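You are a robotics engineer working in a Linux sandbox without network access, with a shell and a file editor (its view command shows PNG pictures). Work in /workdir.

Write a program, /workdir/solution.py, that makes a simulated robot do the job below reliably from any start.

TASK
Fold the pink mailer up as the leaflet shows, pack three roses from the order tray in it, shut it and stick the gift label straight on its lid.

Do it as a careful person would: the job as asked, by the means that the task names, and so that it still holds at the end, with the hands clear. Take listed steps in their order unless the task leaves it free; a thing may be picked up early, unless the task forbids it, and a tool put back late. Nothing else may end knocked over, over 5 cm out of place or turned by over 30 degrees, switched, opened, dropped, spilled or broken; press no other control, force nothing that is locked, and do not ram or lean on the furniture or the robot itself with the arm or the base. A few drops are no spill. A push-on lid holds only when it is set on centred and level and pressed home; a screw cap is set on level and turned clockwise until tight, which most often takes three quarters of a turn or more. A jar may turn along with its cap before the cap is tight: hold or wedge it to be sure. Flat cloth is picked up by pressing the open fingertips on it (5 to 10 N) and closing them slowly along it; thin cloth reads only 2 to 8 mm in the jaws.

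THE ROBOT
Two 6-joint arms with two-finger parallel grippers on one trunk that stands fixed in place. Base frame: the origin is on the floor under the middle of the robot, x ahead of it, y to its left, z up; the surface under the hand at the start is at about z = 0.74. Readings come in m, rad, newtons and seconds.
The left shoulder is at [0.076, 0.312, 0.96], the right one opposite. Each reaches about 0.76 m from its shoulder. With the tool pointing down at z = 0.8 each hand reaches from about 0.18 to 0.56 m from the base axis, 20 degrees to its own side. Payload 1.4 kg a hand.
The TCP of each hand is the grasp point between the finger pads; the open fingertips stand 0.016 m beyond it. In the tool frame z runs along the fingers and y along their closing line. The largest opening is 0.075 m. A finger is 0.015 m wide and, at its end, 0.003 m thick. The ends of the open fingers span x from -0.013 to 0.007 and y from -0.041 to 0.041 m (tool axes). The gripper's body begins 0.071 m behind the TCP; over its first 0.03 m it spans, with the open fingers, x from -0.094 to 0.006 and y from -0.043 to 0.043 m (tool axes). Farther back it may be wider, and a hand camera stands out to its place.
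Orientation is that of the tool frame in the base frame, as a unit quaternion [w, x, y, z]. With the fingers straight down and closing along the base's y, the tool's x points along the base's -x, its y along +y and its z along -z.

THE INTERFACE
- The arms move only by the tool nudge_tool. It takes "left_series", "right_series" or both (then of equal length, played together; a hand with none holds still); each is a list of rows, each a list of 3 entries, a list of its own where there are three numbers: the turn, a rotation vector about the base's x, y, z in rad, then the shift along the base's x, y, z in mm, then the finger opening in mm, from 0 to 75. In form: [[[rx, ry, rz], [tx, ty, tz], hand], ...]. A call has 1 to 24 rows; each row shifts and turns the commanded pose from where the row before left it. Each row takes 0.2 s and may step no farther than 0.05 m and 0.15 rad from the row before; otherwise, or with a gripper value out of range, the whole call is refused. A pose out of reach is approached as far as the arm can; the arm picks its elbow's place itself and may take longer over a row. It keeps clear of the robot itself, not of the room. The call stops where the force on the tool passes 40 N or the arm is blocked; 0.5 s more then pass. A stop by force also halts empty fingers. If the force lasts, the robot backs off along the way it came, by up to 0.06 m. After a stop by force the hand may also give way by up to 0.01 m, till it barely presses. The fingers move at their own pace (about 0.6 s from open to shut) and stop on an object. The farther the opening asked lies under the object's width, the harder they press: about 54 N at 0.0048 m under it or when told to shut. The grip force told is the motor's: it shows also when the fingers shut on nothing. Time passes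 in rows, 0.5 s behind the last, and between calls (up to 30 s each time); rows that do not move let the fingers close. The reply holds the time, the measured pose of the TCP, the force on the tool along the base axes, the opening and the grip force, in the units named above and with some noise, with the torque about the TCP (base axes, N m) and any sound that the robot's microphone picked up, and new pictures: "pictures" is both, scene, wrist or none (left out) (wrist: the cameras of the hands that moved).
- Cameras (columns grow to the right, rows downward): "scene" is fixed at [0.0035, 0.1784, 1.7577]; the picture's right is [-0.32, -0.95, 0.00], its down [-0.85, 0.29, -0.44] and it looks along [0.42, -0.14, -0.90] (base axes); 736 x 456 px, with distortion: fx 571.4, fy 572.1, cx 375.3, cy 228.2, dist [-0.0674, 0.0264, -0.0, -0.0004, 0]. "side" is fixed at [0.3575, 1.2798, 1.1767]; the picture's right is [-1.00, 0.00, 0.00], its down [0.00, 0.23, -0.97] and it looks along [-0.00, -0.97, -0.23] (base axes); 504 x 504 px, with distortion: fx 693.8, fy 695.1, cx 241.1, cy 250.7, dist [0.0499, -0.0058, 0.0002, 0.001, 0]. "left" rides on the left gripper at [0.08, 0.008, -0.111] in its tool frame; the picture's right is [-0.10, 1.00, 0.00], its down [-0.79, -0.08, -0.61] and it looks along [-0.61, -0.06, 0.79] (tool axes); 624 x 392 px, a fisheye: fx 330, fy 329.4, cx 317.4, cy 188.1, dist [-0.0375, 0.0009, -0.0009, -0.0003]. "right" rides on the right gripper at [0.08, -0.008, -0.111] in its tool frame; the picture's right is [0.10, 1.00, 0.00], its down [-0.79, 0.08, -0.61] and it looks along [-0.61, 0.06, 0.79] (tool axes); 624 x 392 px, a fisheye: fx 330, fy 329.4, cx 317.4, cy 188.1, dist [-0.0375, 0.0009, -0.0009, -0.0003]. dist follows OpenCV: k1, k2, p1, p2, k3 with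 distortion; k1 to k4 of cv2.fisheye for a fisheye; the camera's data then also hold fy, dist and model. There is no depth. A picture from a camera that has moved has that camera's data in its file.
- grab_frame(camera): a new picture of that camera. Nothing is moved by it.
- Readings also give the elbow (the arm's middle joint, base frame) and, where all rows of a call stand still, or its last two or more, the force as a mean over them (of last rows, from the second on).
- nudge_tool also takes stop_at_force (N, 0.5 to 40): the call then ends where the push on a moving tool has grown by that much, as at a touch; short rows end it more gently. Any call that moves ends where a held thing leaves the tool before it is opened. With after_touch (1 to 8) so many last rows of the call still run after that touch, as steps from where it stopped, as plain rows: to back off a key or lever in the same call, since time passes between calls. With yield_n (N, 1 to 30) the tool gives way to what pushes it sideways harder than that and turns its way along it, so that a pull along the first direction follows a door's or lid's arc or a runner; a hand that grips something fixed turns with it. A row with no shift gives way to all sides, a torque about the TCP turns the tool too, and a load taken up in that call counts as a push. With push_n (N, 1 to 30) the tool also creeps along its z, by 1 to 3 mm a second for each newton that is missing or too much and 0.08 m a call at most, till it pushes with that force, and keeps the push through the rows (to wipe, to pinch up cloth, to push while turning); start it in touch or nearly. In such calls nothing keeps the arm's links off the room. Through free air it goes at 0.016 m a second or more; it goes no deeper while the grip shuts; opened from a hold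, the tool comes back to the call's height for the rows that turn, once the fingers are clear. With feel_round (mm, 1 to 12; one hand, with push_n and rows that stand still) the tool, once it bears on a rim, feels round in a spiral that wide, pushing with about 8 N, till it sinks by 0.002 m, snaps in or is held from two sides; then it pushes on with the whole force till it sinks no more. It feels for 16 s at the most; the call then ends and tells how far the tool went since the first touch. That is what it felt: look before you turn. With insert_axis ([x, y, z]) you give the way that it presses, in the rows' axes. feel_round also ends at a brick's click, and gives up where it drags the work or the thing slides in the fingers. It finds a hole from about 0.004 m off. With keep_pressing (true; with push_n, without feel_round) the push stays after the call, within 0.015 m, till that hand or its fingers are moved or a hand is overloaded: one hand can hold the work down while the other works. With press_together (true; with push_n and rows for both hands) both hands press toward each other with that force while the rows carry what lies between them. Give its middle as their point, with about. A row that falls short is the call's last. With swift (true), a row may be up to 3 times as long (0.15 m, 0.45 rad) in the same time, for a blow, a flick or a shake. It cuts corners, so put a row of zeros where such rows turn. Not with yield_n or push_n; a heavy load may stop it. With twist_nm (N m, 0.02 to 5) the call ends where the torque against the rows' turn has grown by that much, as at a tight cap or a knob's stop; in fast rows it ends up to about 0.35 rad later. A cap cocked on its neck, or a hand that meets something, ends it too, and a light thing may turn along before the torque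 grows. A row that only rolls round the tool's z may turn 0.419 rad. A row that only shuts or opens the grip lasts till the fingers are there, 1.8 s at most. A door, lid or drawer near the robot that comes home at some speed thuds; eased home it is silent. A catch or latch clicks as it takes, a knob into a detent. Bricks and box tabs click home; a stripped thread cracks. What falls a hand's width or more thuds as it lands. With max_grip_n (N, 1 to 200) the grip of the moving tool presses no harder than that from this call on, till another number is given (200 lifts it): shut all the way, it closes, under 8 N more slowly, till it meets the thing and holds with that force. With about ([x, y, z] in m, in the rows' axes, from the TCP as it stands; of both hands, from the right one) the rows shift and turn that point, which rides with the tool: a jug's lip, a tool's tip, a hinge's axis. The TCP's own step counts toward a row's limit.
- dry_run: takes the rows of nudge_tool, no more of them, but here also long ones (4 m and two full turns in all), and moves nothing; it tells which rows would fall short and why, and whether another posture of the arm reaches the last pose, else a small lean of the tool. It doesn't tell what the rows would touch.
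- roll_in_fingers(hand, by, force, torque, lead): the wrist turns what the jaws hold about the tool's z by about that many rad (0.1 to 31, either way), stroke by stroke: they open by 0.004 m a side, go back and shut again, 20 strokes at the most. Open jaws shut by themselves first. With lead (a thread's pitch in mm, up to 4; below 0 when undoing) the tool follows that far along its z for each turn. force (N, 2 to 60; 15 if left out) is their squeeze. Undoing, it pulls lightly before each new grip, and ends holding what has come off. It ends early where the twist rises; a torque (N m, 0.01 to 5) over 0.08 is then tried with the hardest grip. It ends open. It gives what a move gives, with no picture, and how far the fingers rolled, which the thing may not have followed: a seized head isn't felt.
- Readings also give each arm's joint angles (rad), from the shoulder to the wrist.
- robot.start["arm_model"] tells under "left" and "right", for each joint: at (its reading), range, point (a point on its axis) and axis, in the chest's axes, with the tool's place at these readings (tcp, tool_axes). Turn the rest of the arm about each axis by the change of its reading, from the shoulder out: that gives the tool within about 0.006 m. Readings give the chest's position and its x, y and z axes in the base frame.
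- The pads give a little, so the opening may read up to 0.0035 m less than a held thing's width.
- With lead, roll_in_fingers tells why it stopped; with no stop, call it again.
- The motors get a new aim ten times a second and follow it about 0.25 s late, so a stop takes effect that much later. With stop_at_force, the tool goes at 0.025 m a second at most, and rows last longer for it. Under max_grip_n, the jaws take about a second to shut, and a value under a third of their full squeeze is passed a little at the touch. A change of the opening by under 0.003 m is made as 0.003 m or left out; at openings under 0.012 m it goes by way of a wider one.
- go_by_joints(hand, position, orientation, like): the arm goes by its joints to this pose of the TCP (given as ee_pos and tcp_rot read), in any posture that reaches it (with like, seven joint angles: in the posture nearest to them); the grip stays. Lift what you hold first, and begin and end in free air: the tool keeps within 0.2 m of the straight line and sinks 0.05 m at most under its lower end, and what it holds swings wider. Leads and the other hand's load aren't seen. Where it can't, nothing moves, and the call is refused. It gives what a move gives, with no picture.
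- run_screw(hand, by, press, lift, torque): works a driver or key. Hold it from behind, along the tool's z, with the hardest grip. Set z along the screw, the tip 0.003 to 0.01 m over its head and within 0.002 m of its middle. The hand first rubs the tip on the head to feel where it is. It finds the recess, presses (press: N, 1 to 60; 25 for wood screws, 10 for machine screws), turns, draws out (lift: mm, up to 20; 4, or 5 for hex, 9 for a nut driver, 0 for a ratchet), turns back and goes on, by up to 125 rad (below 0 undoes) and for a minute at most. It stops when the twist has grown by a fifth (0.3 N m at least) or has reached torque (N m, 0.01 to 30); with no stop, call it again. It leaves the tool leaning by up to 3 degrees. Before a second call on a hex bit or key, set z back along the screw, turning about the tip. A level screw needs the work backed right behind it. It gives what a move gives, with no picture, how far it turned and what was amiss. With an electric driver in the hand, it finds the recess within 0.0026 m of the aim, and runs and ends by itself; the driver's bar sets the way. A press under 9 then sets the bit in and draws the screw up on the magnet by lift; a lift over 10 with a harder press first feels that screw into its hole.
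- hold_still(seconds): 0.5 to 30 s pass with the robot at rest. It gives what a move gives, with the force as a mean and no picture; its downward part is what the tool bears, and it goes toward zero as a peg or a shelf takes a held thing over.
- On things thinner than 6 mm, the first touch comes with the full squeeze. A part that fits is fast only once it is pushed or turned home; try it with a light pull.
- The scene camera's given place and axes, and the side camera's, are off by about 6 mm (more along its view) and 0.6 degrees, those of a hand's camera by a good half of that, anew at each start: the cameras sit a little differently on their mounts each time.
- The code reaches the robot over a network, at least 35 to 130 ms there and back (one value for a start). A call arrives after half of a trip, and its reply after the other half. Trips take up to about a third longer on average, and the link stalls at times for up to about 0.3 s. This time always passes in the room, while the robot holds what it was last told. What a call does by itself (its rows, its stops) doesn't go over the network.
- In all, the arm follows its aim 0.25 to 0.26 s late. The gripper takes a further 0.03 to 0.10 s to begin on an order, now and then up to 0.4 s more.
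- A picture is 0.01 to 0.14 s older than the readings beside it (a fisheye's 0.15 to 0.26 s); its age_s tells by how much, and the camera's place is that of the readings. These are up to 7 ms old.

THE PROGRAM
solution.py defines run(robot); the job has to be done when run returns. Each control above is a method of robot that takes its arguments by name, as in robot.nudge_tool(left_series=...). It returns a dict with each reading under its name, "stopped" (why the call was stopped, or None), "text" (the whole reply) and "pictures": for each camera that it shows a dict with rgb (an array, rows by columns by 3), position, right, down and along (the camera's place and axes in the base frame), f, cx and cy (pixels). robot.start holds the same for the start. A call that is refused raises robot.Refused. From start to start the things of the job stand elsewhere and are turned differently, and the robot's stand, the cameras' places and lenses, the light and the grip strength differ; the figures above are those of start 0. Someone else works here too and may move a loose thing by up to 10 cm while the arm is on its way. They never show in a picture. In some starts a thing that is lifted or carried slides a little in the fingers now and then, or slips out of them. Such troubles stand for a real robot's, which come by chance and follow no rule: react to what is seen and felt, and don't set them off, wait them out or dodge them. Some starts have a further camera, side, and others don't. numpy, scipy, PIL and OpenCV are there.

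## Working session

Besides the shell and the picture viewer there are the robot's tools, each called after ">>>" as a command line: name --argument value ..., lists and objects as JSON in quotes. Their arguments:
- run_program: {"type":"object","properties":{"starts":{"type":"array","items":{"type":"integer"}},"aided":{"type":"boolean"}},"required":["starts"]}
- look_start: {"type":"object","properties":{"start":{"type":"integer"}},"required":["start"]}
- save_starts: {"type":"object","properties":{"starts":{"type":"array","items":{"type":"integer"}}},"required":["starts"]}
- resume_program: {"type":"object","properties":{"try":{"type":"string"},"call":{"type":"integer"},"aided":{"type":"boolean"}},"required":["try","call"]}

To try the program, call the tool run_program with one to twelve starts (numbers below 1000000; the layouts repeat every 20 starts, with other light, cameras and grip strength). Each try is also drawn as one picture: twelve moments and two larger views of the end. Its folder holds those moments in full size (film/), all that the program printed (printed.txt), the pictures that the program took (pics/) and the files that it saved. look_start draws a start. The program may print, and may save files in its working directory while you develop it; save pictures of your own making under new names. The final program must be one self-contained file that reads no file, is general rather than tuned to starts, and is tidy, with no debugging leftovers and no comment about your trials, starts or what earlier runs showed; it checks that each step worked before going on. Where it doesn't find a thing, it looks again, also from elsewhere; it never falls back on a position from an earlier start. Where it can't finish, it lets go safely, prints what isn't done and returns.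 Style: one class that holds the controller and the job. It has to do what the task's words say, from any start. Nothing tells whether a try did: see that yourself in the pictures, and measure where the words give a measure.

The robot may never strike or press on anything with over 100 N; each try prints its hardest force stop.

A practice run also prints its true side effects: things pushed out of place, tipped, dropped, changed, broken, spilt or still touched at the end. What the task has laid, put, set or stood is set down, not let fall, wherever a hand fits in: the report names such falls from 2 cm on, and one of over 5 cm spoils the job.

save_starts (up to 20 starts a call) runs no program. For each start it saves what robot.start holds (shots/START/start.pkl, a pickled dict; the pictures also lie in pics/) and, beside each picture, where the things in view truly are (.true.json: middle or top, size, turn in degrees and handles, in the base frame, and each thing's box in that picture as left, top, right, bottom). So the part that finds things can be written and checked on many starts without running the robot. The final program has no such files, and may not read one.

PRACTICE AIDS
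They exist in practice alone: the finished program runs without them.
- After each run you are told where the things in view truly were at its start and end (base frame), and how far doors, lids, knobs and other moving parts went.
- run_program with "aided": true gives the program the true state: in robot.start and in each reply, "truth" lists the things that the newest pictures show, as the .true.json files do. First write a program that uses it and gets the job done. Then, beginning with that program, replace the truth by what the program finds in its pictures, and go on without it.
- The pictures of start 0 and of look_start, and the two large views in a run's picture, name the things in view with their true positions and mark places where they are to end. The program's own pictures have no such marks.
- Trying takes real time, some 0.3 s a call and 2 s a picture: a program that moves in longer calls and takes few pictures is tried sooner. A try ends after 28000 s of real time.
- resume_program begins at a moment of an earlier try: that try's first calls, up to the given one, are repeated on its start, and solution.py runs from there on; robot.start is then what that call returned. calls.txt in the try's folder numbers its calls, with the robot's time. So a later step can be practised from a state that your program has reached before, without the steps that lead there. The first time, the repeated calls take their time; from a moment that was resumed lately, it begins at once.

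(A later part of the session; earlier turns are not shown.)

```bash
cd /workdir; d=$(ls -dt runs/* | head -1); cat $d/log.txt
```

```text
1 ap l tip=[-125.9, 54.6, 97.7] d=[-0.9, -0.4, -2.3] F=[-2, 5, 0] g=39.9 [0.375, -0.074, 0.741] y-3 t0 
1 ap r tip=[28.0, -62.0, 12.7] d=[-2.0, -2.0, -2.3] F=[0, 1, 1] g=0.0 
2 press r tip=[31.2, -62.1, 0.7] d=[1.2, -2.1, -2.3] F=[1, 0, 20] g=0.0 [0.375, -0.074, 0.741] y-3 t0 
--- lean 12 f 4
3 ap l tip=[-107.8, 64.0, 18.9] d=[-5.4, 9.0, -0.2] F=[-1, -2, 1] g=39.9 [0.375, -0.074, 0.741] y-3 t0 
4 touch l tip=[-100.5, 60.4, 3.3] d=[-9.1, 5.4, -0.8] F=[-4, 4, 3] g=40.1 [0.375, -0.074, 0.741] y-3 t0 
5 push l tip=[-89.8, 59.3, 4.3] d=[1.6, 4.3, 0.1] F=[-4, 4, 3] g=40.1 [0.375, -0.074, 0.741] y-3 t0 
6 unload l tip=[-89.8, 59.7, 4.3] d=[1.6, 4.7, 0.2] F=[-4, 3, 1] g=40.1 [0.375, -0.074, 0.741] y-3 t0 
7 arc2 l tip=[-89.6, 60.1, 4.0] d=[1.8, 5.1, -2.1] F=[-2, 1, -3] g=40.1 [0.375, -0.074, 0.741] y-3 t0 
8 arc4 l tip=[-89.4, 59.7, 4.7] d=[1.9, 4.7, -3.4] F=[-2, 0, -3] g=40.1 [0.375, -0.074, 0.741] y-3 t0 
9 arc7 l tip=[-89.6, 60.1, 6.6] d=[1.4, 5.1, -4.5] F=[-3, -2, -3] g=40.1 [0.375, -0.074, 0.741] y-3 t0 fw=2 
10 arc12 l tip=[-82.8, 57.7, 14.2] d=[7.3, 2.7, -1.9] F=[0, -1, -2] g=39.9 [0.375, -0.074, 0.741] y-3 t0 fw=1 
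--- lean 30 f 4
11 ap l tip=[-109.2, 61.5, 21.7] d=[-4.5, 6.5, -3.3] F=[1, -3, -2] g=39.9 [0.375, -0.074, 0.741] y-3 t0 fw=1 
   !! ["left hand out of reach, approached as far as the arm can: row 1 (row 1: the arm would meet the robot's body; short by 0.02 m and 0.052 rad)"]
12 touch l tip=[-109.0, 59.7, 22.5] d=[-15.3, 4.7, 12.5] F=[1, -2, -2] g=39.9 [0.375, -0.074, 0.741] y-3 t0 fw=1 
13 push l tip=[-100.6, 60.9, 27.2] d=[-6.9, 5.9, 17.2] F=[0, -1, -2] g=39.9 [0.375, -0.074, 0.741] y-3 t0 fw=1 
14 unload l tip=[-98.5, 61.1, 29.0] d=[-4.8, 6.1, 19.0] F=[-1, 0, -2] g=39.9 [0.375, -0.074, 0.741] y-3 t0 fw=1 
15 arc2 l tip=[-94.9, 52.3, 46.6] d=[-1.2, -2.7, 34.6] F=[1, 0, -1] g=39.9 [0.375, -0.074, 0.741] y-3 t0 fw=1 
16 arc4 l tip=[-94.9, 52.4, 47.3] d=[-1.4, -2.6, 33.3] F=[0, -1, -2] g=39.9 [0.375, -0.074, 0.741] y-3 t0 fw=1 
17 arc7 l tip=[-95.5, 54.0, 49.0] d=[-2.2, -1.0, 32.0] F=[0, 1, -2] g=39.9 [0.375, -0.074, 0.741] y-3 t0 fw=1 
18 arc12 l tip=[-95.0, 54.7, 53.6] d=[-2.6, -0.3, 31.8] F=[0, -1, -3] g=39.9 [0.375, -0.074, 0.741] y-3 t0 fw=1 
--- lean 3 f 4
19 ap l tip=[-94.7, 57.2, 43.1] d=[-10.2, 2.2, 26.1] F=[-2, 3, 0] g=75.0 [0.375, -0.074, 0.741] y-3 t0 fw=1 
20 touch l tip=[-88.5, 57.1, 25.3] d=[-15.0, 2.1, 23.3] F=[-3, 3, 1] g=75.0 [0.375, -0.074, 0.741] y-3 t0 fw=1 
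21 push l tip=[-75.1, 57.9, 27.5] d=[-1.6, 2.9, 25.5] F=[-3, 3, 0] g=75.0 [0.375, -0.074, 0.741] y-3 t0 fw=1 
22 unload l tip=[-73.3, 56.9, 28.4] d=[0.2, 1.9, 26.5] F=[-2, 3, 0] g=75.0 [0.375, -0.074, 0.741] y-3 t0 fw=1 
23 arc2 l tip=[-69.1, 52.0, 36.6] d=[4.5, -3.0, 32.6] F=[-1, -1, -2] g=75.0 [0.375, -0.074, 0.741] y-3 t0 fw=1 
24 arc4 l tip=[-68.7, 51.4, 38.1] d=[4.7, -3.6, 32.1] F=[-1, 0, -2] g=75.0 [0.375, -0.074, 0.741] y-3 t0 fw=1 
25 arc7 l tip=[-68.4, 50.9, 39.2] d=[4.7, -4.1, 30.3] F=[0, 0, -2] g=75.0 [0.375, -0.074, 0.741] y-3 t0 fw=1 
26 arc12 l tip=[-66.8, 50.0, 43.9] d=[5.5, -5.0, 30.1] F=[-2, 2, -2] g=75.0 [0.375, -0.074, 0.741] y-3 t0 fw=1 
--- lean 12 f 8
27 ap l tip=[-124.2, 60.7, 44.6] d=[-21.8, 5.7, 25.4] F=[0, -4, -2] g=39.9 [0.375, -0.074, 0.741] y-3 t0 fw=1 
28 touch l tip=[-105.1, 60.4, 27.8] d=[-13.7, 5.4, 23.7] F=[-3, 2, 2] g=39.9 [0.375, -0.074, 0.741] y-3 t0 fw=1 
29 push l tip=[-70.1, 55.5, 38.2] d=[21.4, 0.5, 34.0] F=[-2, 3, 0] g=39.9 [0.375, -0.074, 0.741] y-3 t0 fw=1 
30 unload l tip=[-67.5, 55.1, 39.2] d=[24.0, 0.1, 35.0] F=[-1, 2, 1] g=39.9 [0.375, -0.074, 0.741] y-3 t0 fw=1 
31 arc2 l tip=[-65.0, 52.7, 45.6] d=[26.4, -2.3, 39.4] F=[0, 0, -3] g=39.9 [0.375, -0.074, 0.741] y-3 t0 fw=1 
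32 arc4 l tip=[-63.5, 50.0, 49.3] d=[27.8, -5.0, 41.1] F=[0, 1, -3] g=39.9 [0.375, -0.074, 0.741] y-3 t0 fw=1 
33 arc7 l tip=[-63.1, 49.3, 49.9] d=[27.9, -5.7, 38.8] F=[0, 1, -1] g=39.9 [0.375, -0.074, 0.741] y-3 t0 fw=1 
34 arc12 l tip=[-63.1, 48.5, 53.1] d=[27.1, -6.5, 37.1] F=[0, 0, -2] g=39.9 [0.375, -0.074, 0.741] y-3 t0 fw=1 
--- lean 30 f 8
   !! ["left hand out of reach, approached as far as the arm can: row 4 (row 4: the arm would meet the robot's body; short by 0.006 m and 0.017 rad)"]
35 ap l tip=[-117.1, 58.4, 51.1] d=[-12.4, 3.4, 26.1] F=[2, -4, -1] g=39.9 [0.375, -0.074, 0.741] y-3 t0 fw=1 
   !! ["left hand out of reach, approached as far as the arm can: row 1 (row 1: the arm would meet the robot's body; short by 0.022 m and 0.052 rad)"]
36 touch l tip=[-115.8, 59.5, 50.9] d=[-22.1, 4.5, 40.9] F=[1, -3, -1] g=39.9 [0.375, -0.074, 0.741] y-3 t0 fw=1 
37 push l tip=[-94.7, 60.2, 61.1] d=[-1.1, 5.2, 51.1] F=[0, -2, -2] g=39.9 [0.375, -0.074, 0.741] y-3 t0 fw=1 
38 unload l tip=[-91.3, 59.9, 65.0] d=[2.4, 4.9, 55.0] F=[0, 1, -2] g=39.9 [0.375, -0.074, 0.741] y-3 t0 fw=1 
39 arc2 l tip=[-87.6, 50.3, 83.9] d=[6.0, -4.7, 71.9] F=[0, 1, -2] g=39.9 [0.375, -0.074, 0.741] y-3 t0 fw=1 
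40 arc4 l tip=[-86.9, 50.6, 86.3] d=[6.6, -4.4, 72.3] F=[0, 0, -3] g=39.9 [0.375, -0.074, 0.741] y-3 t0 fw=1 
41 arc7 l tip=[-87.7, 52.8, 87.7] d=[5.6, -2.2, 70.8] F=[-1, 0, -3] g=39.9 [0.375, -0.074, 0.741] y-3 t0 fw=1 
42 arc12 l tip=[-88.3, 54.5, 89.7] d=[4.1, -0.5, 67.9] F=[0, 0, -3] g=39.9 [0.375, -0.074, 0.741] y-3 t0 fw=1 
--- lean 3 f 8
43 ap l tip=[-102.3, 57.7, 72.2] d=[-17.8, 2.7, 55.2] F=[-3, 3, 0] g=75.0 [0.375, -0.074, 0.741] y-3 t0 fw=1 
44 touch l tip=[-99.6, 60.2, 53.5] d=[-26.1, 5.2, 51.6] F=[-3, 2, 1] g=75.0 [0.375, -0.074, 0.741] y-3 t0 fw=1 
45 push l tip=[-58.5, 54.7, 60.3] d=[15.0, -0.3, 58.3] F=[-2, 3, -1] g=75.0 [0.375, -0.074, 0.741] y-3 t0 fw=1 
46 unload l tip=[-54.2, 50.6, 64.2] d=[19.3, -4.4, 62.3] F=[-2, 3, 0] g=75.0 [0.375, -0.074, 0.741] y-3 t0 fw=1 
47 arc2 l tip=[-50.3, 46.2, 69.2] d=[23.3, -8.8, 65.3] F=[0, -1, -2] g=75.0 [0.375, -0.074, 0.741] y-3 t0 fw=1 
48 arc4 l tip=[-49.2, 44.6, 71.4] d=[24.2, -10.4, 65.4] F=[-1, 0, -3] g=75.0 [0.375, -0.074, 0.741] y-3 t0 fw=1 
49 arc7 l tip=[-48.6, 43.6, 75.1] d=[24.5, -11.4, 66.2] F=[0, -1, -3] g=75.0 [0.375, -0.074, 0.741] y-3 t0 fw=1 
50 arc12 l tip=[-50.7, 46.8, 76.1] d=[21.6, -8.2, 62.3] F=[0, 1, -2] g=75.0 [0.375, -0.074, 0.741] y-3 t0 fw=1 
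```

View /workdir/tmp/a.png

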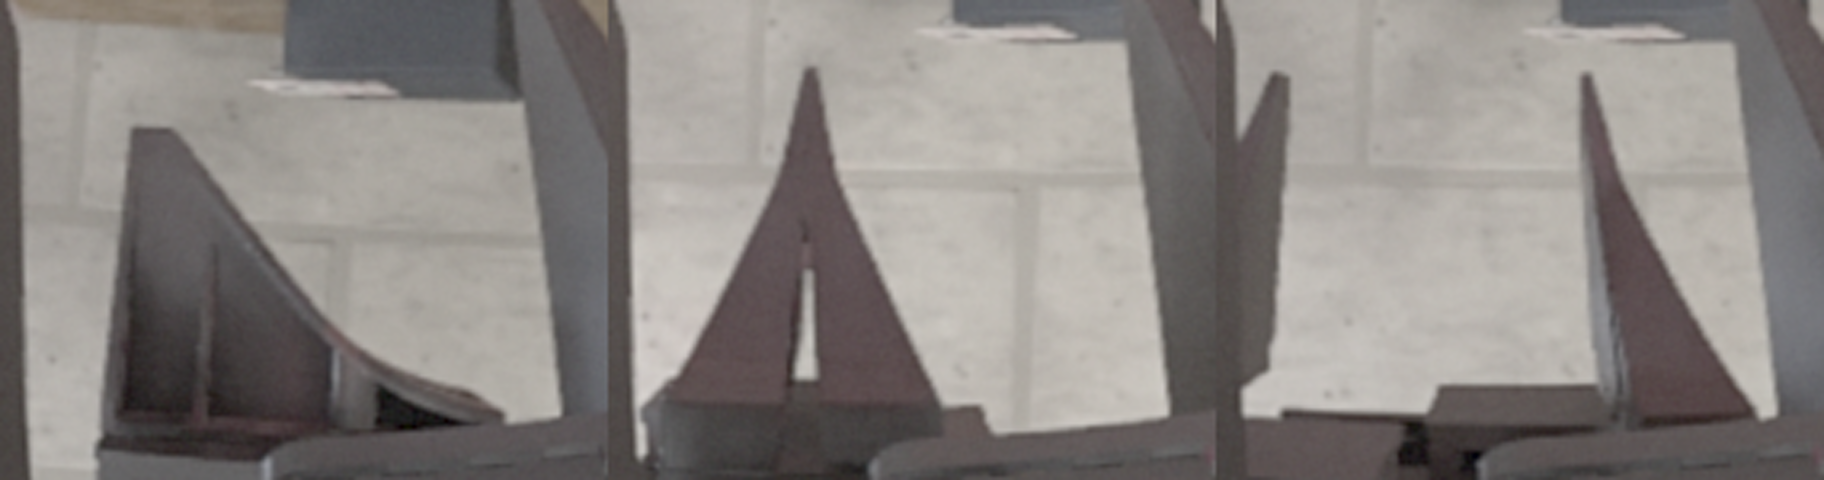

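```bash
cd /workdir && ls && ls dev runs tmp && cat dev/lib.py && cat dev/ctl.py
```

```text
dev
pics
runs
shots
solution.py
start0
tmp
dev:
cal_states.pkl
calib.py
ctl.py
e1.py
e2.py
e3.py
e4.py
jerr.py
lib.py
lib0.py
mk.py
mont.py
vis.py

runs:
002_start5
003_start5
004_start15
004_start17
004_start5
005_start5
006_start5
007_start5
008_start5
009_start5

tmp:
a.png
avg.pkl
b.png
cal.pkl
cal.py
cal2.py
geo.py
kp.py
rect.py
sc0.png
sc12.png
sc18.png
sc6.png
t.py
tab.py
import pickle, time
import numpy as np, cv2
from scipy.spatial.transform import Rotation as Rot
np.set_printoptions(precision=4, suppress=True, linewidth=200)
R0 = np.diag([-1., 1., -1.])
BASE = {'left': np.array([0.06, 0.3, 0.96]), 'right': np.array([0.06, -0.3, 0.96])}
TOOL = np.array([0.044, 0., 0.1663])
LO = np.array([-2.5, -1.53589, 0.03491, -1.53589, -1.53589, -2.05949])
HI = np.array([2.5, 2.05949, 3.05433, 1.53589, 1.53589, 2.05949])
def Rx(a): c, s = np.cos(a), np.sin(a); return np.array([[1, 0, 0], [0, c, -s], [0, s, c]])
def Ry(a): c, s = np.cos(a), np.sin(a); return np.array([[c, 0, s], [0, 1, 0], [-s, 0, c]])
def Rz(a): c, s = np.cos(a), np.sin(a); return np.array([[c, -s, 0], [s, c, 0], [0, 0, 1]])
def joints(h, r):
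    s = 1 if h == 'left' else -1
    return np.array([-s * r[0], r[1], r[3], r[4], s * (r[5] - np.pi / 2), s * r[6]])
def fk(h, q, full=False):
    Z = Rz(q[0]); th = q[1] + q[2] + q[3] - np.pi
    p2 = BASE[h] + Z @ [0.02, 0, 0]
    p3 = p2 + Z @ Ry(q[1]) @ [0, 0, 0.264]
    p4 = p3 + Z @ Ry(q[1] + q[2] - np.pi / 2) @ [0.245, 0, 0.06]
    W = p4 + Z @ Ry(th) @ [0, 0, -0.074]
    R = Z @ Ry(th) @ Rx(q[4]) @ Rz(q[5]) @ R0
    if full: return W + R @ TOOL, R, (p2, p3, p4, W)
    return W + R @ TOOL, R
def ik(h, p, R):
    W = p - R @ TOOL - BASE[h]
    yaw = np.arctan2(W[1], W[0])
    M = Rz(-yaw) @ R @ R0
    a5 = -np.arcsin(np.clip(M[1, 2], -1, 1)); th = np.arctan2(M[0, 2], M[2, 2]); a6 = np.arctan2(M[1, 0], M[1, 1])
    x = np.hypot(W[0], W[1]) - 0.02 + 0.074 * np.sin(th); z = W[2] + 0.074 * np.cos(th)
    l1, l2, off = 0.264, np.hypot(0.245, 0.06), np.arctan2(0.06, 0.245)
    c = (x * x + z * z - l1 * l1 - l2 * l2) / (2 * l1 * l2)
    if abs(c) > 1: return None
    e = np.arccos(c)
    j2 = np.arctan2(x, z) - np.arctan2(l2 * np.sin(e), l1 + l2 * c)
    j3 = e + off
    return np.array([yaw, j2, j3, th + np.pi - j2 - j3, a5, a6])
def margin(h, p, R):
    q = ik(h, p, R)
    if q is None: return -9.
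    return min((q - LO).min(), (HI - q).min(), q[2] - 0.24 - 0.25)
def quat2R(q): return Rot.from_quat([q[1], q[2], q[3], q[0]]).as_matrix()
def rv(R): return Rot.from_matrix(R).as_rotvec()
def rm(v): return Rot.from_rotvec(v).as_matrix()
rad = np.radians; deg = np.degrees
def axes(h, q):
    p, R, (p2, p3, p4, W) = fk(h, q, True)
    n = Rz(q[0])[:, 1]; a5 = Rz(q[0]) @ Ry(q[1] + q[2] + q[3] - np.pi)[:, 0]
    return p, R, np.array([[0, 0, 1], n, n, n, a5, -R[:, 2]]), np.array([BASE[h], p2, p3, p4, W, W])
def jac(h, q):
    p, R, A, O = axes(h, q)
    return np.hstack([np.cross(A, p - O), A]).T
def grav(h, q):
    p, R, A, O = axes(h, q)
    C = np.array([O[0], (O[1] + O[2]) / 2, (O[2] + O[3]) / 2, 0.2 * O[3] + 0.8 * O[4], O[4], O[4] + R @ [0.01, 0, 0.08]])
    m = np.array([0, 1.47, 0.98, 0.47, 0.4, 0.6])
    M = np.cumsum(m[::-1])[::-1]; S = np.cumsum((m[:, None] * C)[::-1], 0)[::-1] - M[:, None] * O
    return 9.81 * (A[:, 1] * S[:, 0] - A[:, 0] * S[:, 1])
KP = np.array([80., 80, 80, 10, 10, 10])
CAM = {h: (np.array([0.08, 0.008 * s, -0.1107]), Rot.from_matrix(np.array([[-0.098 * s, -0.7866, -0.6097], [0.9952, -0.0776 * s, -0.0599 * s], [0, -0.6126, 0.7904]])).as_matrix()) for h, s in (('left', 1), ('right', -1))}
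E0 = np.r_[np.zeros(18), -3.8e-3, -1.8e-3, -.7e-3, -1.2e-3, -1e-3, -1.4e-3, np.zeros(5), -0.005, np.zeros(5)]
ESD = np.r_[.01, .02, .02, .04, .025, .025, [.003] * 3, [.005] * 3, 1e-5, .002, .002, .01, .02, 1e-5, [.001] * 6, [.004] * 6, [.007] * 3, .02, .02]
def true_fk(h, q, sl, x):
    p, R = fk(h, q + x[:6] + x[12:18] * grav(h, q) + x[18:24] * sl + x[24:30] * (q - [0, .7, 1.3, 1.1, 0, 0]))
    B = Rx(x[33]) @ Ry(x[34])
    return B @ (p - BASE[h]) + BASE[h] + x[30:33], B @ R
def true_cam(h, q, sl, x):
    p, R = true_fk(h, q, sl, x)
    return p + R @ (CAM[h][0] + x[6:9]), R @ rm(x[9:12]) @ CAM[h][1]
def band(h, q):
    return np.array([.006, .014 + .0009 * abs(grav(h, q)[1]), .017, .012, .012, .011])
class Bot:
    def __init__(s, robot, state=None):
        s.r = robot; s.o = robot.start; s.log = []; s.txt = open('log.txt', 'w'); s.n = 0
        s.cmd = {h: s.read(h) for h in BASE}; s.gap = {h: s.o[h + '_finger_gap'] * 1000 for h in BASE}
        s.aim = {h: s.q(h) for h in BASE}; s.sl = {h: np.zeros(6) for h in BASE}
        s.err = {h: E0.copy() for h in BASE}; s.bias = {h: np.zeros(6) for h in BASE}; s.F = {h: np.zeros(3) for h in BASE}
        s.c = np.zeros(3); s.M = np.eye(3); s.ang = {}
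        if state: s.__dict__.update(state)
    def state(s): return pickle.loads(pickle.dumps({k: v for k, v in s.__dict__.items() if k not in ('r', 'o', 'log', 'txt')}))
    def say(s, *a): print(*a, file=s.txt, flush=True)
    def read(s, h): return np.array(s.o[h + '_ee_pos']), fk(h, joints(h, s.o[h + '_joint angles']))[1]
    def q(s, h): return joints(h, s.o[h + '_joint angles'])
    def slack(s, h):
        q = s.q(h); qc = ik(h, *s.cmd[h])
        return np.clip((qc - q - s.bias[h]) / band(h, q), -1, 1)
    def pose(s, h): return true_fk(h, s.q(h), s.slack(h), s.err[h])
    def goal(s, h): return true_fk(h, s.aim[h], s.sl[h], s.err[h])
    def inv(s, h, p, R, sl):
        q0 = ik(h, p, R)
        if q0 is None: raise ValueError('reach %s %s' % (h, p))
        q = q0.copy()
        for i in range(4):
            pp, RR = true_fk(h, q, sl, s.err[h])
            q += np.linalg.solve(jac(h, q), np.r_[p - pp, rv(R @ RR.T)])
        return q
    def rec(s, tag, o):
        d = dict(o); d['pictures'] = dict(o.get('pictures') or {}); d['tag'] = tag; d['state'] = s.state(); s.log.append(d)
    def save(s): pickle.dump(s.log, open('log.pkl', 'wb'))
    def grab(s, cam, tag=''):
        o = s.r.grab_frame(camera=cam); s.n += 1; s.rec(tag, o); s.say(s.n, 'grab', cam, s.truth(o)); return o
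    def truth(s, o):
        out = ''
        for t in sorted(o.get('truth') or [], key=lambda t: t['name']):
            if t['name'] == 'pink mailer': out += f"{t['centre']} y{t['yaw']+90:.0f} t{t['tilt']} "; s.tm = t
            elif 'now' in t:
                k = ''.join(w[0] for w in t['name'].split()[2:]); s.ang[k] = t['now']
                if abs(t['now']) > 0.5: out += f"{k}={t['now']:.0f} "
        return out
    def go(s, step=0.03, turn=0.1, tag='', hold=0, left=None, right=None, **kw):
        paths = {h: (w if isinstance(w, list) else [w]) for h, w in (('left', left), ('right', right)) if w is not None}
        cur = {h: [*s.goal(h), s.gap[h], s.F[h]] for h in paths}; seq = {h: [] for h in paths}
        for k in range(max(len(w) for w in paths.values())):
            tg = {}
            for h, w in paths.items():
                t = list(w[min(k, len(w) - 1)]); t += [None, np.zeros(3)][len(t) - 2:]
                tg[h] = [cur[h][i] if t[i] is None else t[i] for i in range(4)]
            n = max(max(1, int(np.ceil(max(np.linalg.norm(tg[h][0] - cur[h][0]) / step, np.linalg.norm(rv(tg[h][1] @ cur[h][1].T)) / turn, np.linalg.norm(tg[h][3] - cur[h][3]) / 2)))) for h in paths)
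            for i in range(1, n + 1):
                for h in paths:
                    a, b, f = cur[h], tg[h], i / n
                    seq[h].append((a[0] + (b[0] - a[0]) * f, rm(rv(b[1] @ a[1].T) * f) @ a[1], b[2], a[3] + (b[3] - a[3]) * f))
            cur = tg
        rows = {h: [] for h in paths}; sts = {h: [] for h in paths}
        st = {h: (s.aim[h], s.sl[h], s.cmd[h]) for h in paths}
        for i in range(len(next(iter(seq.values()))) + hold):
            new = {}
            for h in paths:
                p, R, g, F = seq[h][min(i, len(seq[h]) - 1)]; aim, sl, cmd = st[h]
                q = s.inv(h, p, R, sl); sl2 = np.clip(sl + (q - aim) / 0.002, -1, 1); q = q - s.err[h][18:24] * (sl2 - sl)
                qc = q + s.bias[h] + sl2 * band(h, q) + jac(h, q).T @ np.r_[F, np.cross(R[:, 2] * 0.016, F)] / KP
                if (qc < LO).any() or (qc > HI).any() or qc[2] < 0.4: s.say('LIMIT', h, qc)
                new[h] = (q, sl2, fk(h, np.clip(qc, LO + 0.01, HI - 0.01)), g, F)
            n = max(int(np.ceil(max(np.linalg.norm(new[h][2][0] - st[h][2][0]) / 0.049, np.linalg.norm(rv(new[h][2][1] @ st[h][2][1].T)) / 0.148, 0.1))) for h in paths)
            for h in paths:
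                dp = new[h][2][0] - st[h][2][0]; dr = rv(new[h][2][1] @ st[h][2][1].T)
                for j in range(1, n + 1):
                    rows[h].append([(dr / n).tolist(), (dp * 1000 / n).tolist(), float(np.clip(new[h][3], 0, 75))])
                    sts[h].append((*new[h][:2], (st[h][2][0] + dp * j / n, rm(dr * j / n) @ st[h][2][1]), *new[h][3:]))
                st[h] = new[h][:3]
        N = len(next(iter(rows.values()))); pics = kw.pop('pictures', 'none')
        for i in range(0, N, 24):
            s.o = s.r.nudge_tool(**{h + '_series': r[i:i + 24] for h, r in rows.items()}, pictures=pics if i + 24 >= N else 'none', **kw); s.n += 1
            for h in paths: s.aim[h], s.sl[h], s.cmd[h], s.gap[h], s.F[h] = sts[h][min(i + 24, N) - 1]
            extra = [l for l in s.o['text'].split('\n') if not l.startswith(('t:', 'left_', 'right_', 'chest', 'left joints', 'right joints'))]
            if extra: s.say('   !!', extra)
            if s.o['stopped']:
                s.say('STOPPED', tag, s.o['stopped'])
                for h in paths: s.cmd[h] = s.read(h); s.aim[h] = s.q(h); s.sl[h] = np.zeros(6); s.F[h] = np.zeros(3)
                break
        t = s.truth(s.o); s.rec(tag, s.o)
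        for h in paths:
            p, R = s.pose(h); tip = p + R[:, 2] * 0.016; want = cur[h][0] + cur[h][1][:, 2] * 0.016
            s.say(f"{s.n} {tag} {h[0]} tip={np.round(s.M.T@(tip-s.c)*1000,1).tolist()} d={np.round(s.M.T@(tip-want)*1000,1).tolist()} F={np.round(s.M.T@s.o[h+'_contact_force']).astype(int).tolist()} g={s.o[h+'_finger_gap']*1000:.1f} {t}"); t = ''
        return s.o
    def W(s, u, v, z, R, gap=None, F=(0, 0, 0), at=(0, 0, 16)):
        R = s.M @ R
        return (s.c + (s.M @ [u, v, z] - R @ at) / 1000, R, gap, s.M @ np.array(F, float))
    def sync(s):
        s.c, y = true_pose(s.o['truth']); s.M = Rz(y)
def ori(spin, lean=0, toward=0):
    return Rz(rad(toward)) @ Ry(rad(lean)) @ Rz(rad(spin - toward)) @ R0
```

```bash
cd /workdir && cat dev/vis.py && cat dev/mk.py && cat dev/e4.py && cat dev/mont.py
```

```text
from scipy.optimize import least_squares
def cam_pose(pic): return np.array(pic['position'], float), Rot.from_matrix(np.array([pic['right'], pic['down'], pic['along']], float).T).as_matrix()
def project(pic, X):
    d = pic['dist']; x, y, z = X[..., 0], X[..., 1], X[..., 2]
    if pic['model'] == 'fisheye':
        r = np.hypot(x, y) + 1e-12; t = np.arctan2(r, z); t2 = t * t
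        k = t * (1 + t2 * (d[0] + t2 * (d[1] + t2 * (d[2] + t2 * d[3])))) / r
        a, b = x * k, y * k
    else:
        a, b = x / z, y / z; r2 = a * a + b * b; k = 1 + r2 * (d[0] + r2 * (d[1] + r2 * d[4]))
        a, b = a * k + 2 * d[2] * a * b + d[3] * (r2 + 2 * a * a), b * k + d[2] * (r2 + 2 * b * b) + 2 * d[3] * a * b
    return np.stack([pic['f'] * a + pic['cx'], pic['fy'] * b + pic['cy']], -1)
def true_pose(truth):
    T = {t['name']: t for t in truth}; m = T['pink mailer']
    K = {'front wall': (-54, 0), 'back wall': (54, 0), 'left outer wall': (0, 88.3), 'right outer wall': (0, -88.3)}
    if all(abs(t.get('now', 0)) < 2 for t in truth):
        K.update({'left inner wall': (0, 152.1), 'right inner wall': (0, -152.1), 'left wall top': (0, 145.3), 'right wall top': (0, -145.3), 'left front ear': (-83.3, 85), 'right front ear': (-83.3, -85), 'left back ear': (83.3, 85), 'right back ear': (83.3, -85), 'lid': (111.3, 0)})
    a = [(0, 0)]; b = [m['centre'][:2]]
    for k, v in K.items():
        if 'pink mailer ' + k in T: a.append(v); b.append(T['pink mailer ' + k]['pivot'][:2])
    a = np.array(a) / 1000 @ [1, 1j]; b = np.array(b) @ [1, 1j]
    y0 = rad(m['yaw'] + 90)
    y = np.angle(np.sum((b - b.mean()) * np.conj(a - a.mean())) + 0.003 * np.exp(1j * y0))
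    c = b.mean() - a.mean() * np.exp(1j * y)
    return np.array([c.real, c.imag, 0.74]), y
HALF = [(-110.7, 11), (-110.7, 85), (-109, 85.1), (-107, 110), (-92, 134.5), (-60, 134.5), (-55, 134.6), (-55, 145.3), (-51, 145.4), (-51, 152), (-48.5, 207), (48.5, 207), (51, 152), (51, 145.4), (55, 145.3), (55, 134.6), (60, 134.5), (92, 134.5), (107, 110), (109, 85),
        (114, 82), (121, 96), (136, 111), (158, 125), (192, 125), (207, 78), (215.5, 77.5), (215.6, 73), (247, 72), (256, 69), (263, 62), (266.5, 52), (266.5, 0)]
def samples(poly, step, closed=False):
    P = np.array(poly, float); Q = np.roll(P, -1, 0)
    if not closed: P, Q = P[:-1], Q[:-1]
    X, N = [], []
    for a, b in zip(P, Q):
        L = np.linalg.norm(b - a)
        if L < 7: continue
        t = (b - a) / L
        for s in np.linspace(3, L - 3, max(1, int(L / step))): X.append(a + t * s); N.append([-t[1], t[0]])
    return np.array(X), np.array(N)
def flat_model(step=4):
    X, N = samples(HALF, step)
    for s in (1, -1):
        for u in (20, 24, 28, 32, 36):
            X = np.vstack([X, [s * u, 79.2], [s * u, 83.8]]); N = np.vstack([N, [0, 1], [0, -1]])
    X = np.vstack([X, X * [1, -1]]); N = np.vstack([N, N * [1, -1]])
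    return np.c_[X / 1000, np.full(len(X), 0.0025)], np.c_[N, np.zeros(len(N))]
def find_edges(pic, uv, n, reach):
    im = pic['rgb'].astype(np.float32); H, W = im.shape[:2]
    t = np.arange(-reach - 3, reach + 3.01, 0.5)
    g = (uv[:, None] + n[:, None] * t[None, :, None]).astype(np.float32)
    c = cv2.remap(im, g[..., 0], g[..., 1], cv2.INTER_LINEAR, borderMode=cv2.BORDER_REPLICATE)
    f = c[..., 0] + c[..., 2] - 2 * c[..., 1]; s = c.sum(-1) + 20
    d = (f[:, 3:-9] + f[:, 4:-8] + f[:, 5:-7] - f[:, 7:-5] - f[:, 8:-4] - f[:, 9:-3]) / 3
    r = f / s
    ok = (r[:, :-12] > 0.08) & (r[:, :-12] < 0.35) & (s[:, 12:] > 0.33 * s[:, :-12])
    sc = d / s[:, :-12] * ok
    i = np.clip(np.argmax(sc * (1 - 0.3 * np.abs(t[6:-6]) / reach), 1), 1, sc.shape[1] - 2); k = np.arange(len(uv))
    a, b, e = d[k, i - 1], d[k, i], d[k, i + 1]
    off = t[6:-6][i] + 0.5 * np.clip(0.5 * (a - e) / np.minimum(a - 2 * b + e, -1e-6), -1, 1)
    q = uv + n * off[:, None]
    return q, (sc[k, i] > 0.035) & (q[:, 0] > 3) & (q[:, 0] < W - 4) & (q[:, 1] > 3) & (q[:, 1] < H - 4)
def fit_flat(pic, p, R, reaches=(40, 30, 20, 12, 6, 3, 3)):
    X, N = flat_model()
    for reach in reaches:
        uv = project(pic, (X - p) @ R); tv = project(pic, (X + 1e-4 * np.cross([0, 0, 1], N) - p) @ R) - uv
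        n = tv[:, ::-1] * [1, -1]; n /= np.linalg.norm(n, axis=1)[:, None]
        n *= np.sign(np.sum(n * (project(pic, (X + 1e-4 * N - p) @ R) - uv), 1))[:, None]
        q, ok = find_edges(pic, uv, n, reach)
        if pic['model'] == 'fisheye': ok &= ~((q[:, 1] > 140) & (np.abs(q[:, 0] - 317) < 12 + (q[:, 1] - 140) * 0.7)) & (q[:, 1] < 300)
        f = lambda x: np.sum((project(pic, (X[ok] - p - x[:3]) @ rm(x[3:]) @ R) - q[ok]) * n[ok], 1)
        s = least_squares(f, np.zeros(6), loss='cauchy', f_scale=reach / 5, x_scale=[1, 1, 1, 4, 4, 4])
        p = p + s.x[:3]; R = rm(s.x[3:]) @ R
    return p, R, ok.sum(), np.median(np.abs(s.fun))
import sys, pickle, base64
exp=sys.argv[1]; st=None
if len(sys.argv)==3: st=pickle.load(open('/workdir/dev/cal_states.pkl','rb'))[int(sys.argv[2])]
if len(sys.argv)==4:
    st=[l['state'] for l in pickle.load(open(f'/workdir/runs/{sys.argv[2]}/log.pkl','rb')) if l['state']['n']==int(sys.argv[3])][-1]
src=''.join(open(f'/workdir/dev/{f}.py').read() for f in ('lib','vis','ctl',exp))
src+=f'''
import base64, traceback
STATE=pickle.loads(base64.b64decode({base64.b64encode(pickle.dumps(st))!r}))
def run(robot):
    b = Bot(robot, STATE)
    try: exp(b)
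    except Exception: traceback.print_exc(); b.say(traceback.format_exc())
    b.save()
'''
open('/workdir/solution.py','w').write(src)
def exp(b):
    b.sync(); W = b.W
    RH = ori(30, 20, -50)
    b.go(right=[W(30, -60, 100, RH, 0), W(30, -60, 15, RH)], left=W(-125, 55, 100, ori(-90, 12, 180), 40), tag='ap', hold=2, pictures='wrist')
    b.go(right=[W(30, -60, 3, RH), W(30, -60, 3, RH, F=(0, 0, -18))], step=0.005, tag='press')
    for lean, f in ((12, 4), (30, 4), (3, 4), (12, 8), (30, 8), (3, 8)):
        RL = ori(-90, lean, 180); G = 40 if lean > 5 else 75
        at = (0, -G / 2, 16); b.say('--- lean', lean, 'f', f)
        b.go(left=W(-122, 55, 15, RL, G, at=at), tag='ap')
        b.go(left=[W(-122, 55, 0, RL, at=at, F=(0, 0, -1.5)), W(-111, 55, 0, RL, at=at, F=(1, 0, -1.5))], step=0.003, tag='touch')
        b.go(left=[W(-111, 55, 0, RL, F=(x, 0, -1.5), at=at) for x in np.linspace(1, f, 8)], step=0.003, tag='push')
        b.go(left=[W(-111, 55, 0, RL, F=(f, 0, 0), at=at)], step=0.003, tag='unload')
        for a in (2, 4, 7, 12):
            c, s = np.cos(rad(a)), np.sin(rad(a))
            b.go(left=W(-54 - 57 * c, 55, 57 * s, RL, F=(f * c, 0, -f * s), at=at), step=0.003, tag='arc%d' % a)
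        if b.ang['fw'] > 6: break
    else: return
    for a in (20, 30, 40, 50):
        c, s = np.cos(rad(a)), np.sin(rad(a))
        b.go(left=W(-54 - 57 * c, 55, 57 * s, RL, F=(f * c, 0, -f * s), at=at), step=0.003, tag='arc%d' % a)
    b.grab('left')
    b.go(left=W(-125, 55, 30, RL, at=at), step=0.01, tag='off')
    b.grab('left')
import sys, glob, cv2, numpy as np, os
def mont(files, out, cols=3, w=624, h=392):
    ims=[]
    for f in files:
        im=cv2.imread(f) if isinstance(f,str) else f
        s=min(w/im.shape[1],h/im.shape[0]); im=cv2.resize(im,None,fx=s,fy=s,interpolation=cv2.INTER_AREA if s<1 else cv2.INTER_CUBIC)
        c=np.zeros((h,w,3),np.uint8); c[:im.shape[0],:im.shape[1]]=im[:h,:w]
        if isinstance(f,str): cv2.putText(c,os.path.basename(f)[:-4],(5,h-8),0,0.5,(0,255,0),1)
        ims.append(c)
    while len(ims)%cols: ims.append(ims[0]*0)
    cv2.imwrite(out,np.vstack([np.hstack(ims[i:i+cols]) for i in range(0,len(ims),cols)]))
if __name__=='__main__':
    cols=int(os.environ.get('C',3)); s=float(os.environ.get('S',1))
    mont(sys.argv[2:],sys.argv[1],cols,int(624*s),int(392*s))
```

View /workdir/start0/pics/000_scene.png

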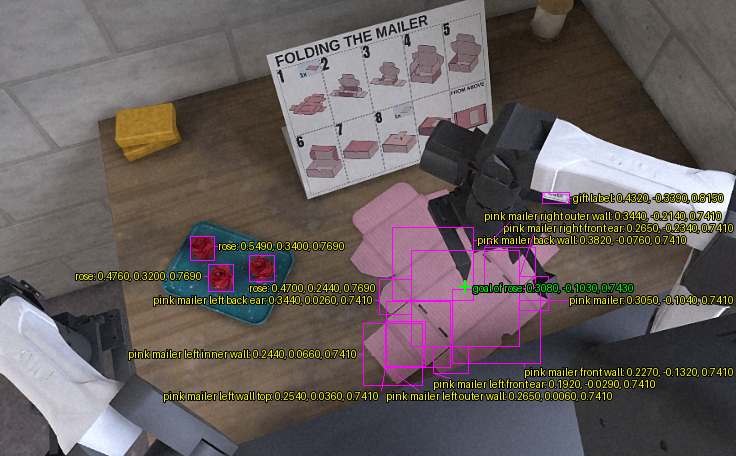

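```bash
cd /workdir && python3 -c "
import json
t=json.load(open('shots/5/pics/000_scene.true.json'))
t=t if isinstance(t,list) else t.get('things',t)
for x in t: print(x)
" | cut -c1-420; python3 - <<'E'
import json,glob
for s in range(20):
    T={}
    for f in glob.glob(f'/workdir/shots/{s}/pics/*.true.json'):
        t=json.load(open(f)); t=t if isinstance(t,list) else t.get('things',t)
        for x in t: T.setdefault(x['name'],x)
    g=lambda n:(T[n].get('centre') or T[n].get('top'))[:2]+[T[n].get('yaw')] if n in T else None
    print(s,g('pink mailer'),[ (n,g(n)) for n in T if 'tray' in n or 'feeder' in n or 'leaf' in n])
E
```

```text
{'name': 'pink mailer', 'centre': [0.375, -0.074, 0.741], 'size': [0.176, 0.108, 0.003], 'yaw': -93.0, 'tilt': 0, 'foot_top_z': [0.74, 0.743], 'box': [357, 210, 395, 269]}
{'name': 'rose', 'centre': [0.431, 0.299, 0.769], 'size': [0.045, 0.045, 0.05], 'yaw': -173.0, 'tilt': 0, 'foot_top_z': [0.744, 0.794], 'box': [358, 364, 374, 382]}
{'name': 'pink mailer inside', 'top': [0.379, -0.075, 0.743], 'size': [0.132, 0.081], 'yaw': -93.0}
{'name': 'rose', 'centre': [0.396, 0.232, 0.769], 'size': [0.045, 0.045, 0.05], 'yaw': 117.0, 'tilt': 0, 'foot_top_z': [0.744, 0.794], 'box': [368, 338, 384, 355]}
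{'name': 'rose', 'centre': [0.507, 0.288, 0.769], 'size': [0.045, 0.045, 0.05], 'yaw': -103.0, 'tilt': 0, 'foot_top_z': [0.744, 0.794], 'box': [328, 362, 346, 380]}
{'name': 'gift label', 'centre': [0.42, -0.405, 0.815], 'size': [0.05, 0.075, 0.0], 'yaw': -66.0, 'tilt': 0, 'foot_top_z': [0.815, 0.816], 'box': [339, 116, 368, 140]}
{'name': 'pink mailer front wall', 'centre': [0.293, -0.07, 0.741], 'moves': 'turns', 'axis': [0.05, 1.0, 0.0], 'pivot': [0.321, -0.071, 0.741], 'now': -0.0, 'shut_open': [90.0, 0.0], 'box': [393, 211, 414, 267]}
{'name': 'pink mailer right front ear', 'centre': [0.288, -0.178, 0.741], 'handles': [[0.291, -0.197, 0.741]], 'moves': 'turns', 'axis': [-1.0, 0.05, 0.0], 'pivot': [0.287, -0.155, 0.741], 'now': -0.0, 'shut_open': [90.0, 0.0], 'box': [394, 198, 411, 211]}
{'name': 'pink mailer right outer wall', 'centre': [0.369, -0.191, 0.741], 'moves': 'turns', 'axis': [-1.0, 0.05, 0.0], 'pivot': [0.37, -0.163, 0.741], 'now': 0.0, 'shut_open': [90.0, 0.0]}
{'name': 'pink mailer right wall top', 'centre': [0.367, -0.223, 0.741], 'moves': 'turns', 'axis': [-1.0, 0.05, 0.0], 'pivot': [0.367, -0.219, 0.741], 'now': -0.0, 'shut_open': [90.0, 0.0]}
{'name': 'pink mailer right inner wall', 'centre': [0.365, -0.254, 0.741], 'handles': [[0.364, -0.274, 0.741]], 'moves': 'turns', 'axis': [-1.0, 0.05, 0.0], 'pivot': [0.367, -0.226, 0.741], 'now': -0.0, 'shut_open': [90.0, 0.0]}
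{'name': 'pink mailer back wall', 'centre': [0.458, -0.079, 0.741], 'moves': 'turns', 'axis': [-0.05, -1.0, 0.0], 'pivot': [0.429, -0.077, 0.741], 'now': -0.0, 'shut_open': [90.0, 0.0], 'box': [338, 212, 358, 269]}
{'name': 'pink mailer right back ear', 'centre': [0.45, -0.187, 0.741], 'handles': [[0.445, -0.205, 0.741]], 'moves': 'turns', 'axis': [-1.0, 0.05, 0.0], 'pivot': [0.454, -0.164, 0.741], 'now': 0.0, 'shut_open': [90.0, 0.0], 'box': [340, 203, 348, 212]}
{'name': 'pink mailer left front ear', 'centre': [0.3, 0.038, 0.741], 'handles': [[0.305, 0.057, 0.741]], 'moves': 'turns', 'axis': [1.0, -0.05, 0.0], 'pivot': [0.297, 0.015, 0.741], 'now': -0.0, 'shut_open': [90.0, 0.0], 'box': [396, 267, 414, 284]}
{'name': 'pink mailer left outer wall', 'centre': [0.381, 0.043, 0.741], 'moves': 'turns', 'axis': [1.0, -0.05, 0.0], 'pivot': [0.38, 0.014, 0.741], 'now': 0.0, 'shut_open': [90.0, 0.0], 'box': [357, 268, 396, 289]}
{'name': 'pink mailer left wall top', 'centre': [0.383, 0.074, 0.741], 'moves': 'turns', 'axis': [1.0, -0.05, 0.0], 'pivot': [0.383, 0.071, 0.741], 'now': -0.0, 'shut_open': [90.0, 0.0], 'box': [359, 288, 394, 291]}
0 [0.305, -0.104, -70.0] []
1 [0.3, 0.02, -75.0] [('order tray', [0.353, 0.339, 140.0])]
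2 [0.458, -0.218, -107.0] []
3 [0.298, -0.082, -71.0] []
4 [0.355, -0.01, -70.0] []
5 [0.375, -0.074, -93.0] []
6 [0.313, -0.101, -105.0] [('order tray', [0.389, 0.289, 31.0])]
7 [0.29, -0.092, -101.0] []
8 [0.316, 0.025, -112.0] []
9 [0.29, -0.06, -62.0] []
10 [0.426, -0.151, -83.0] []
11 [0.418, 0.038, -71.0] [('label feeder', [0.558, -0.246, -112.0]), ('order tray', [0.548, 0.398, 99.0])]
12 [0.456, 0.0, -122.0] [('label feeder', [0.587, -0.344, -106.0])]
13 [0.475, -0.11, -105.0] [('order tray', [0.48, 0.3, 37.0])]
14 [0.304, -0.122, -99.0] []
15 [0.311, -0.086, -92.0] []
16 [0.413, -0.046, -71.0] []
17 [0.417, 0.001, -61.0] [('label feeder', [0.52, -0.326, -88.0]), ('order tray', [0.557, 0.383, -166.0])]
18 [0.405, -0.107, -96.0] []
19 [0.29, -0.017, -62.0] [('order tray', [0.479, 0.34, 9.0])]
```

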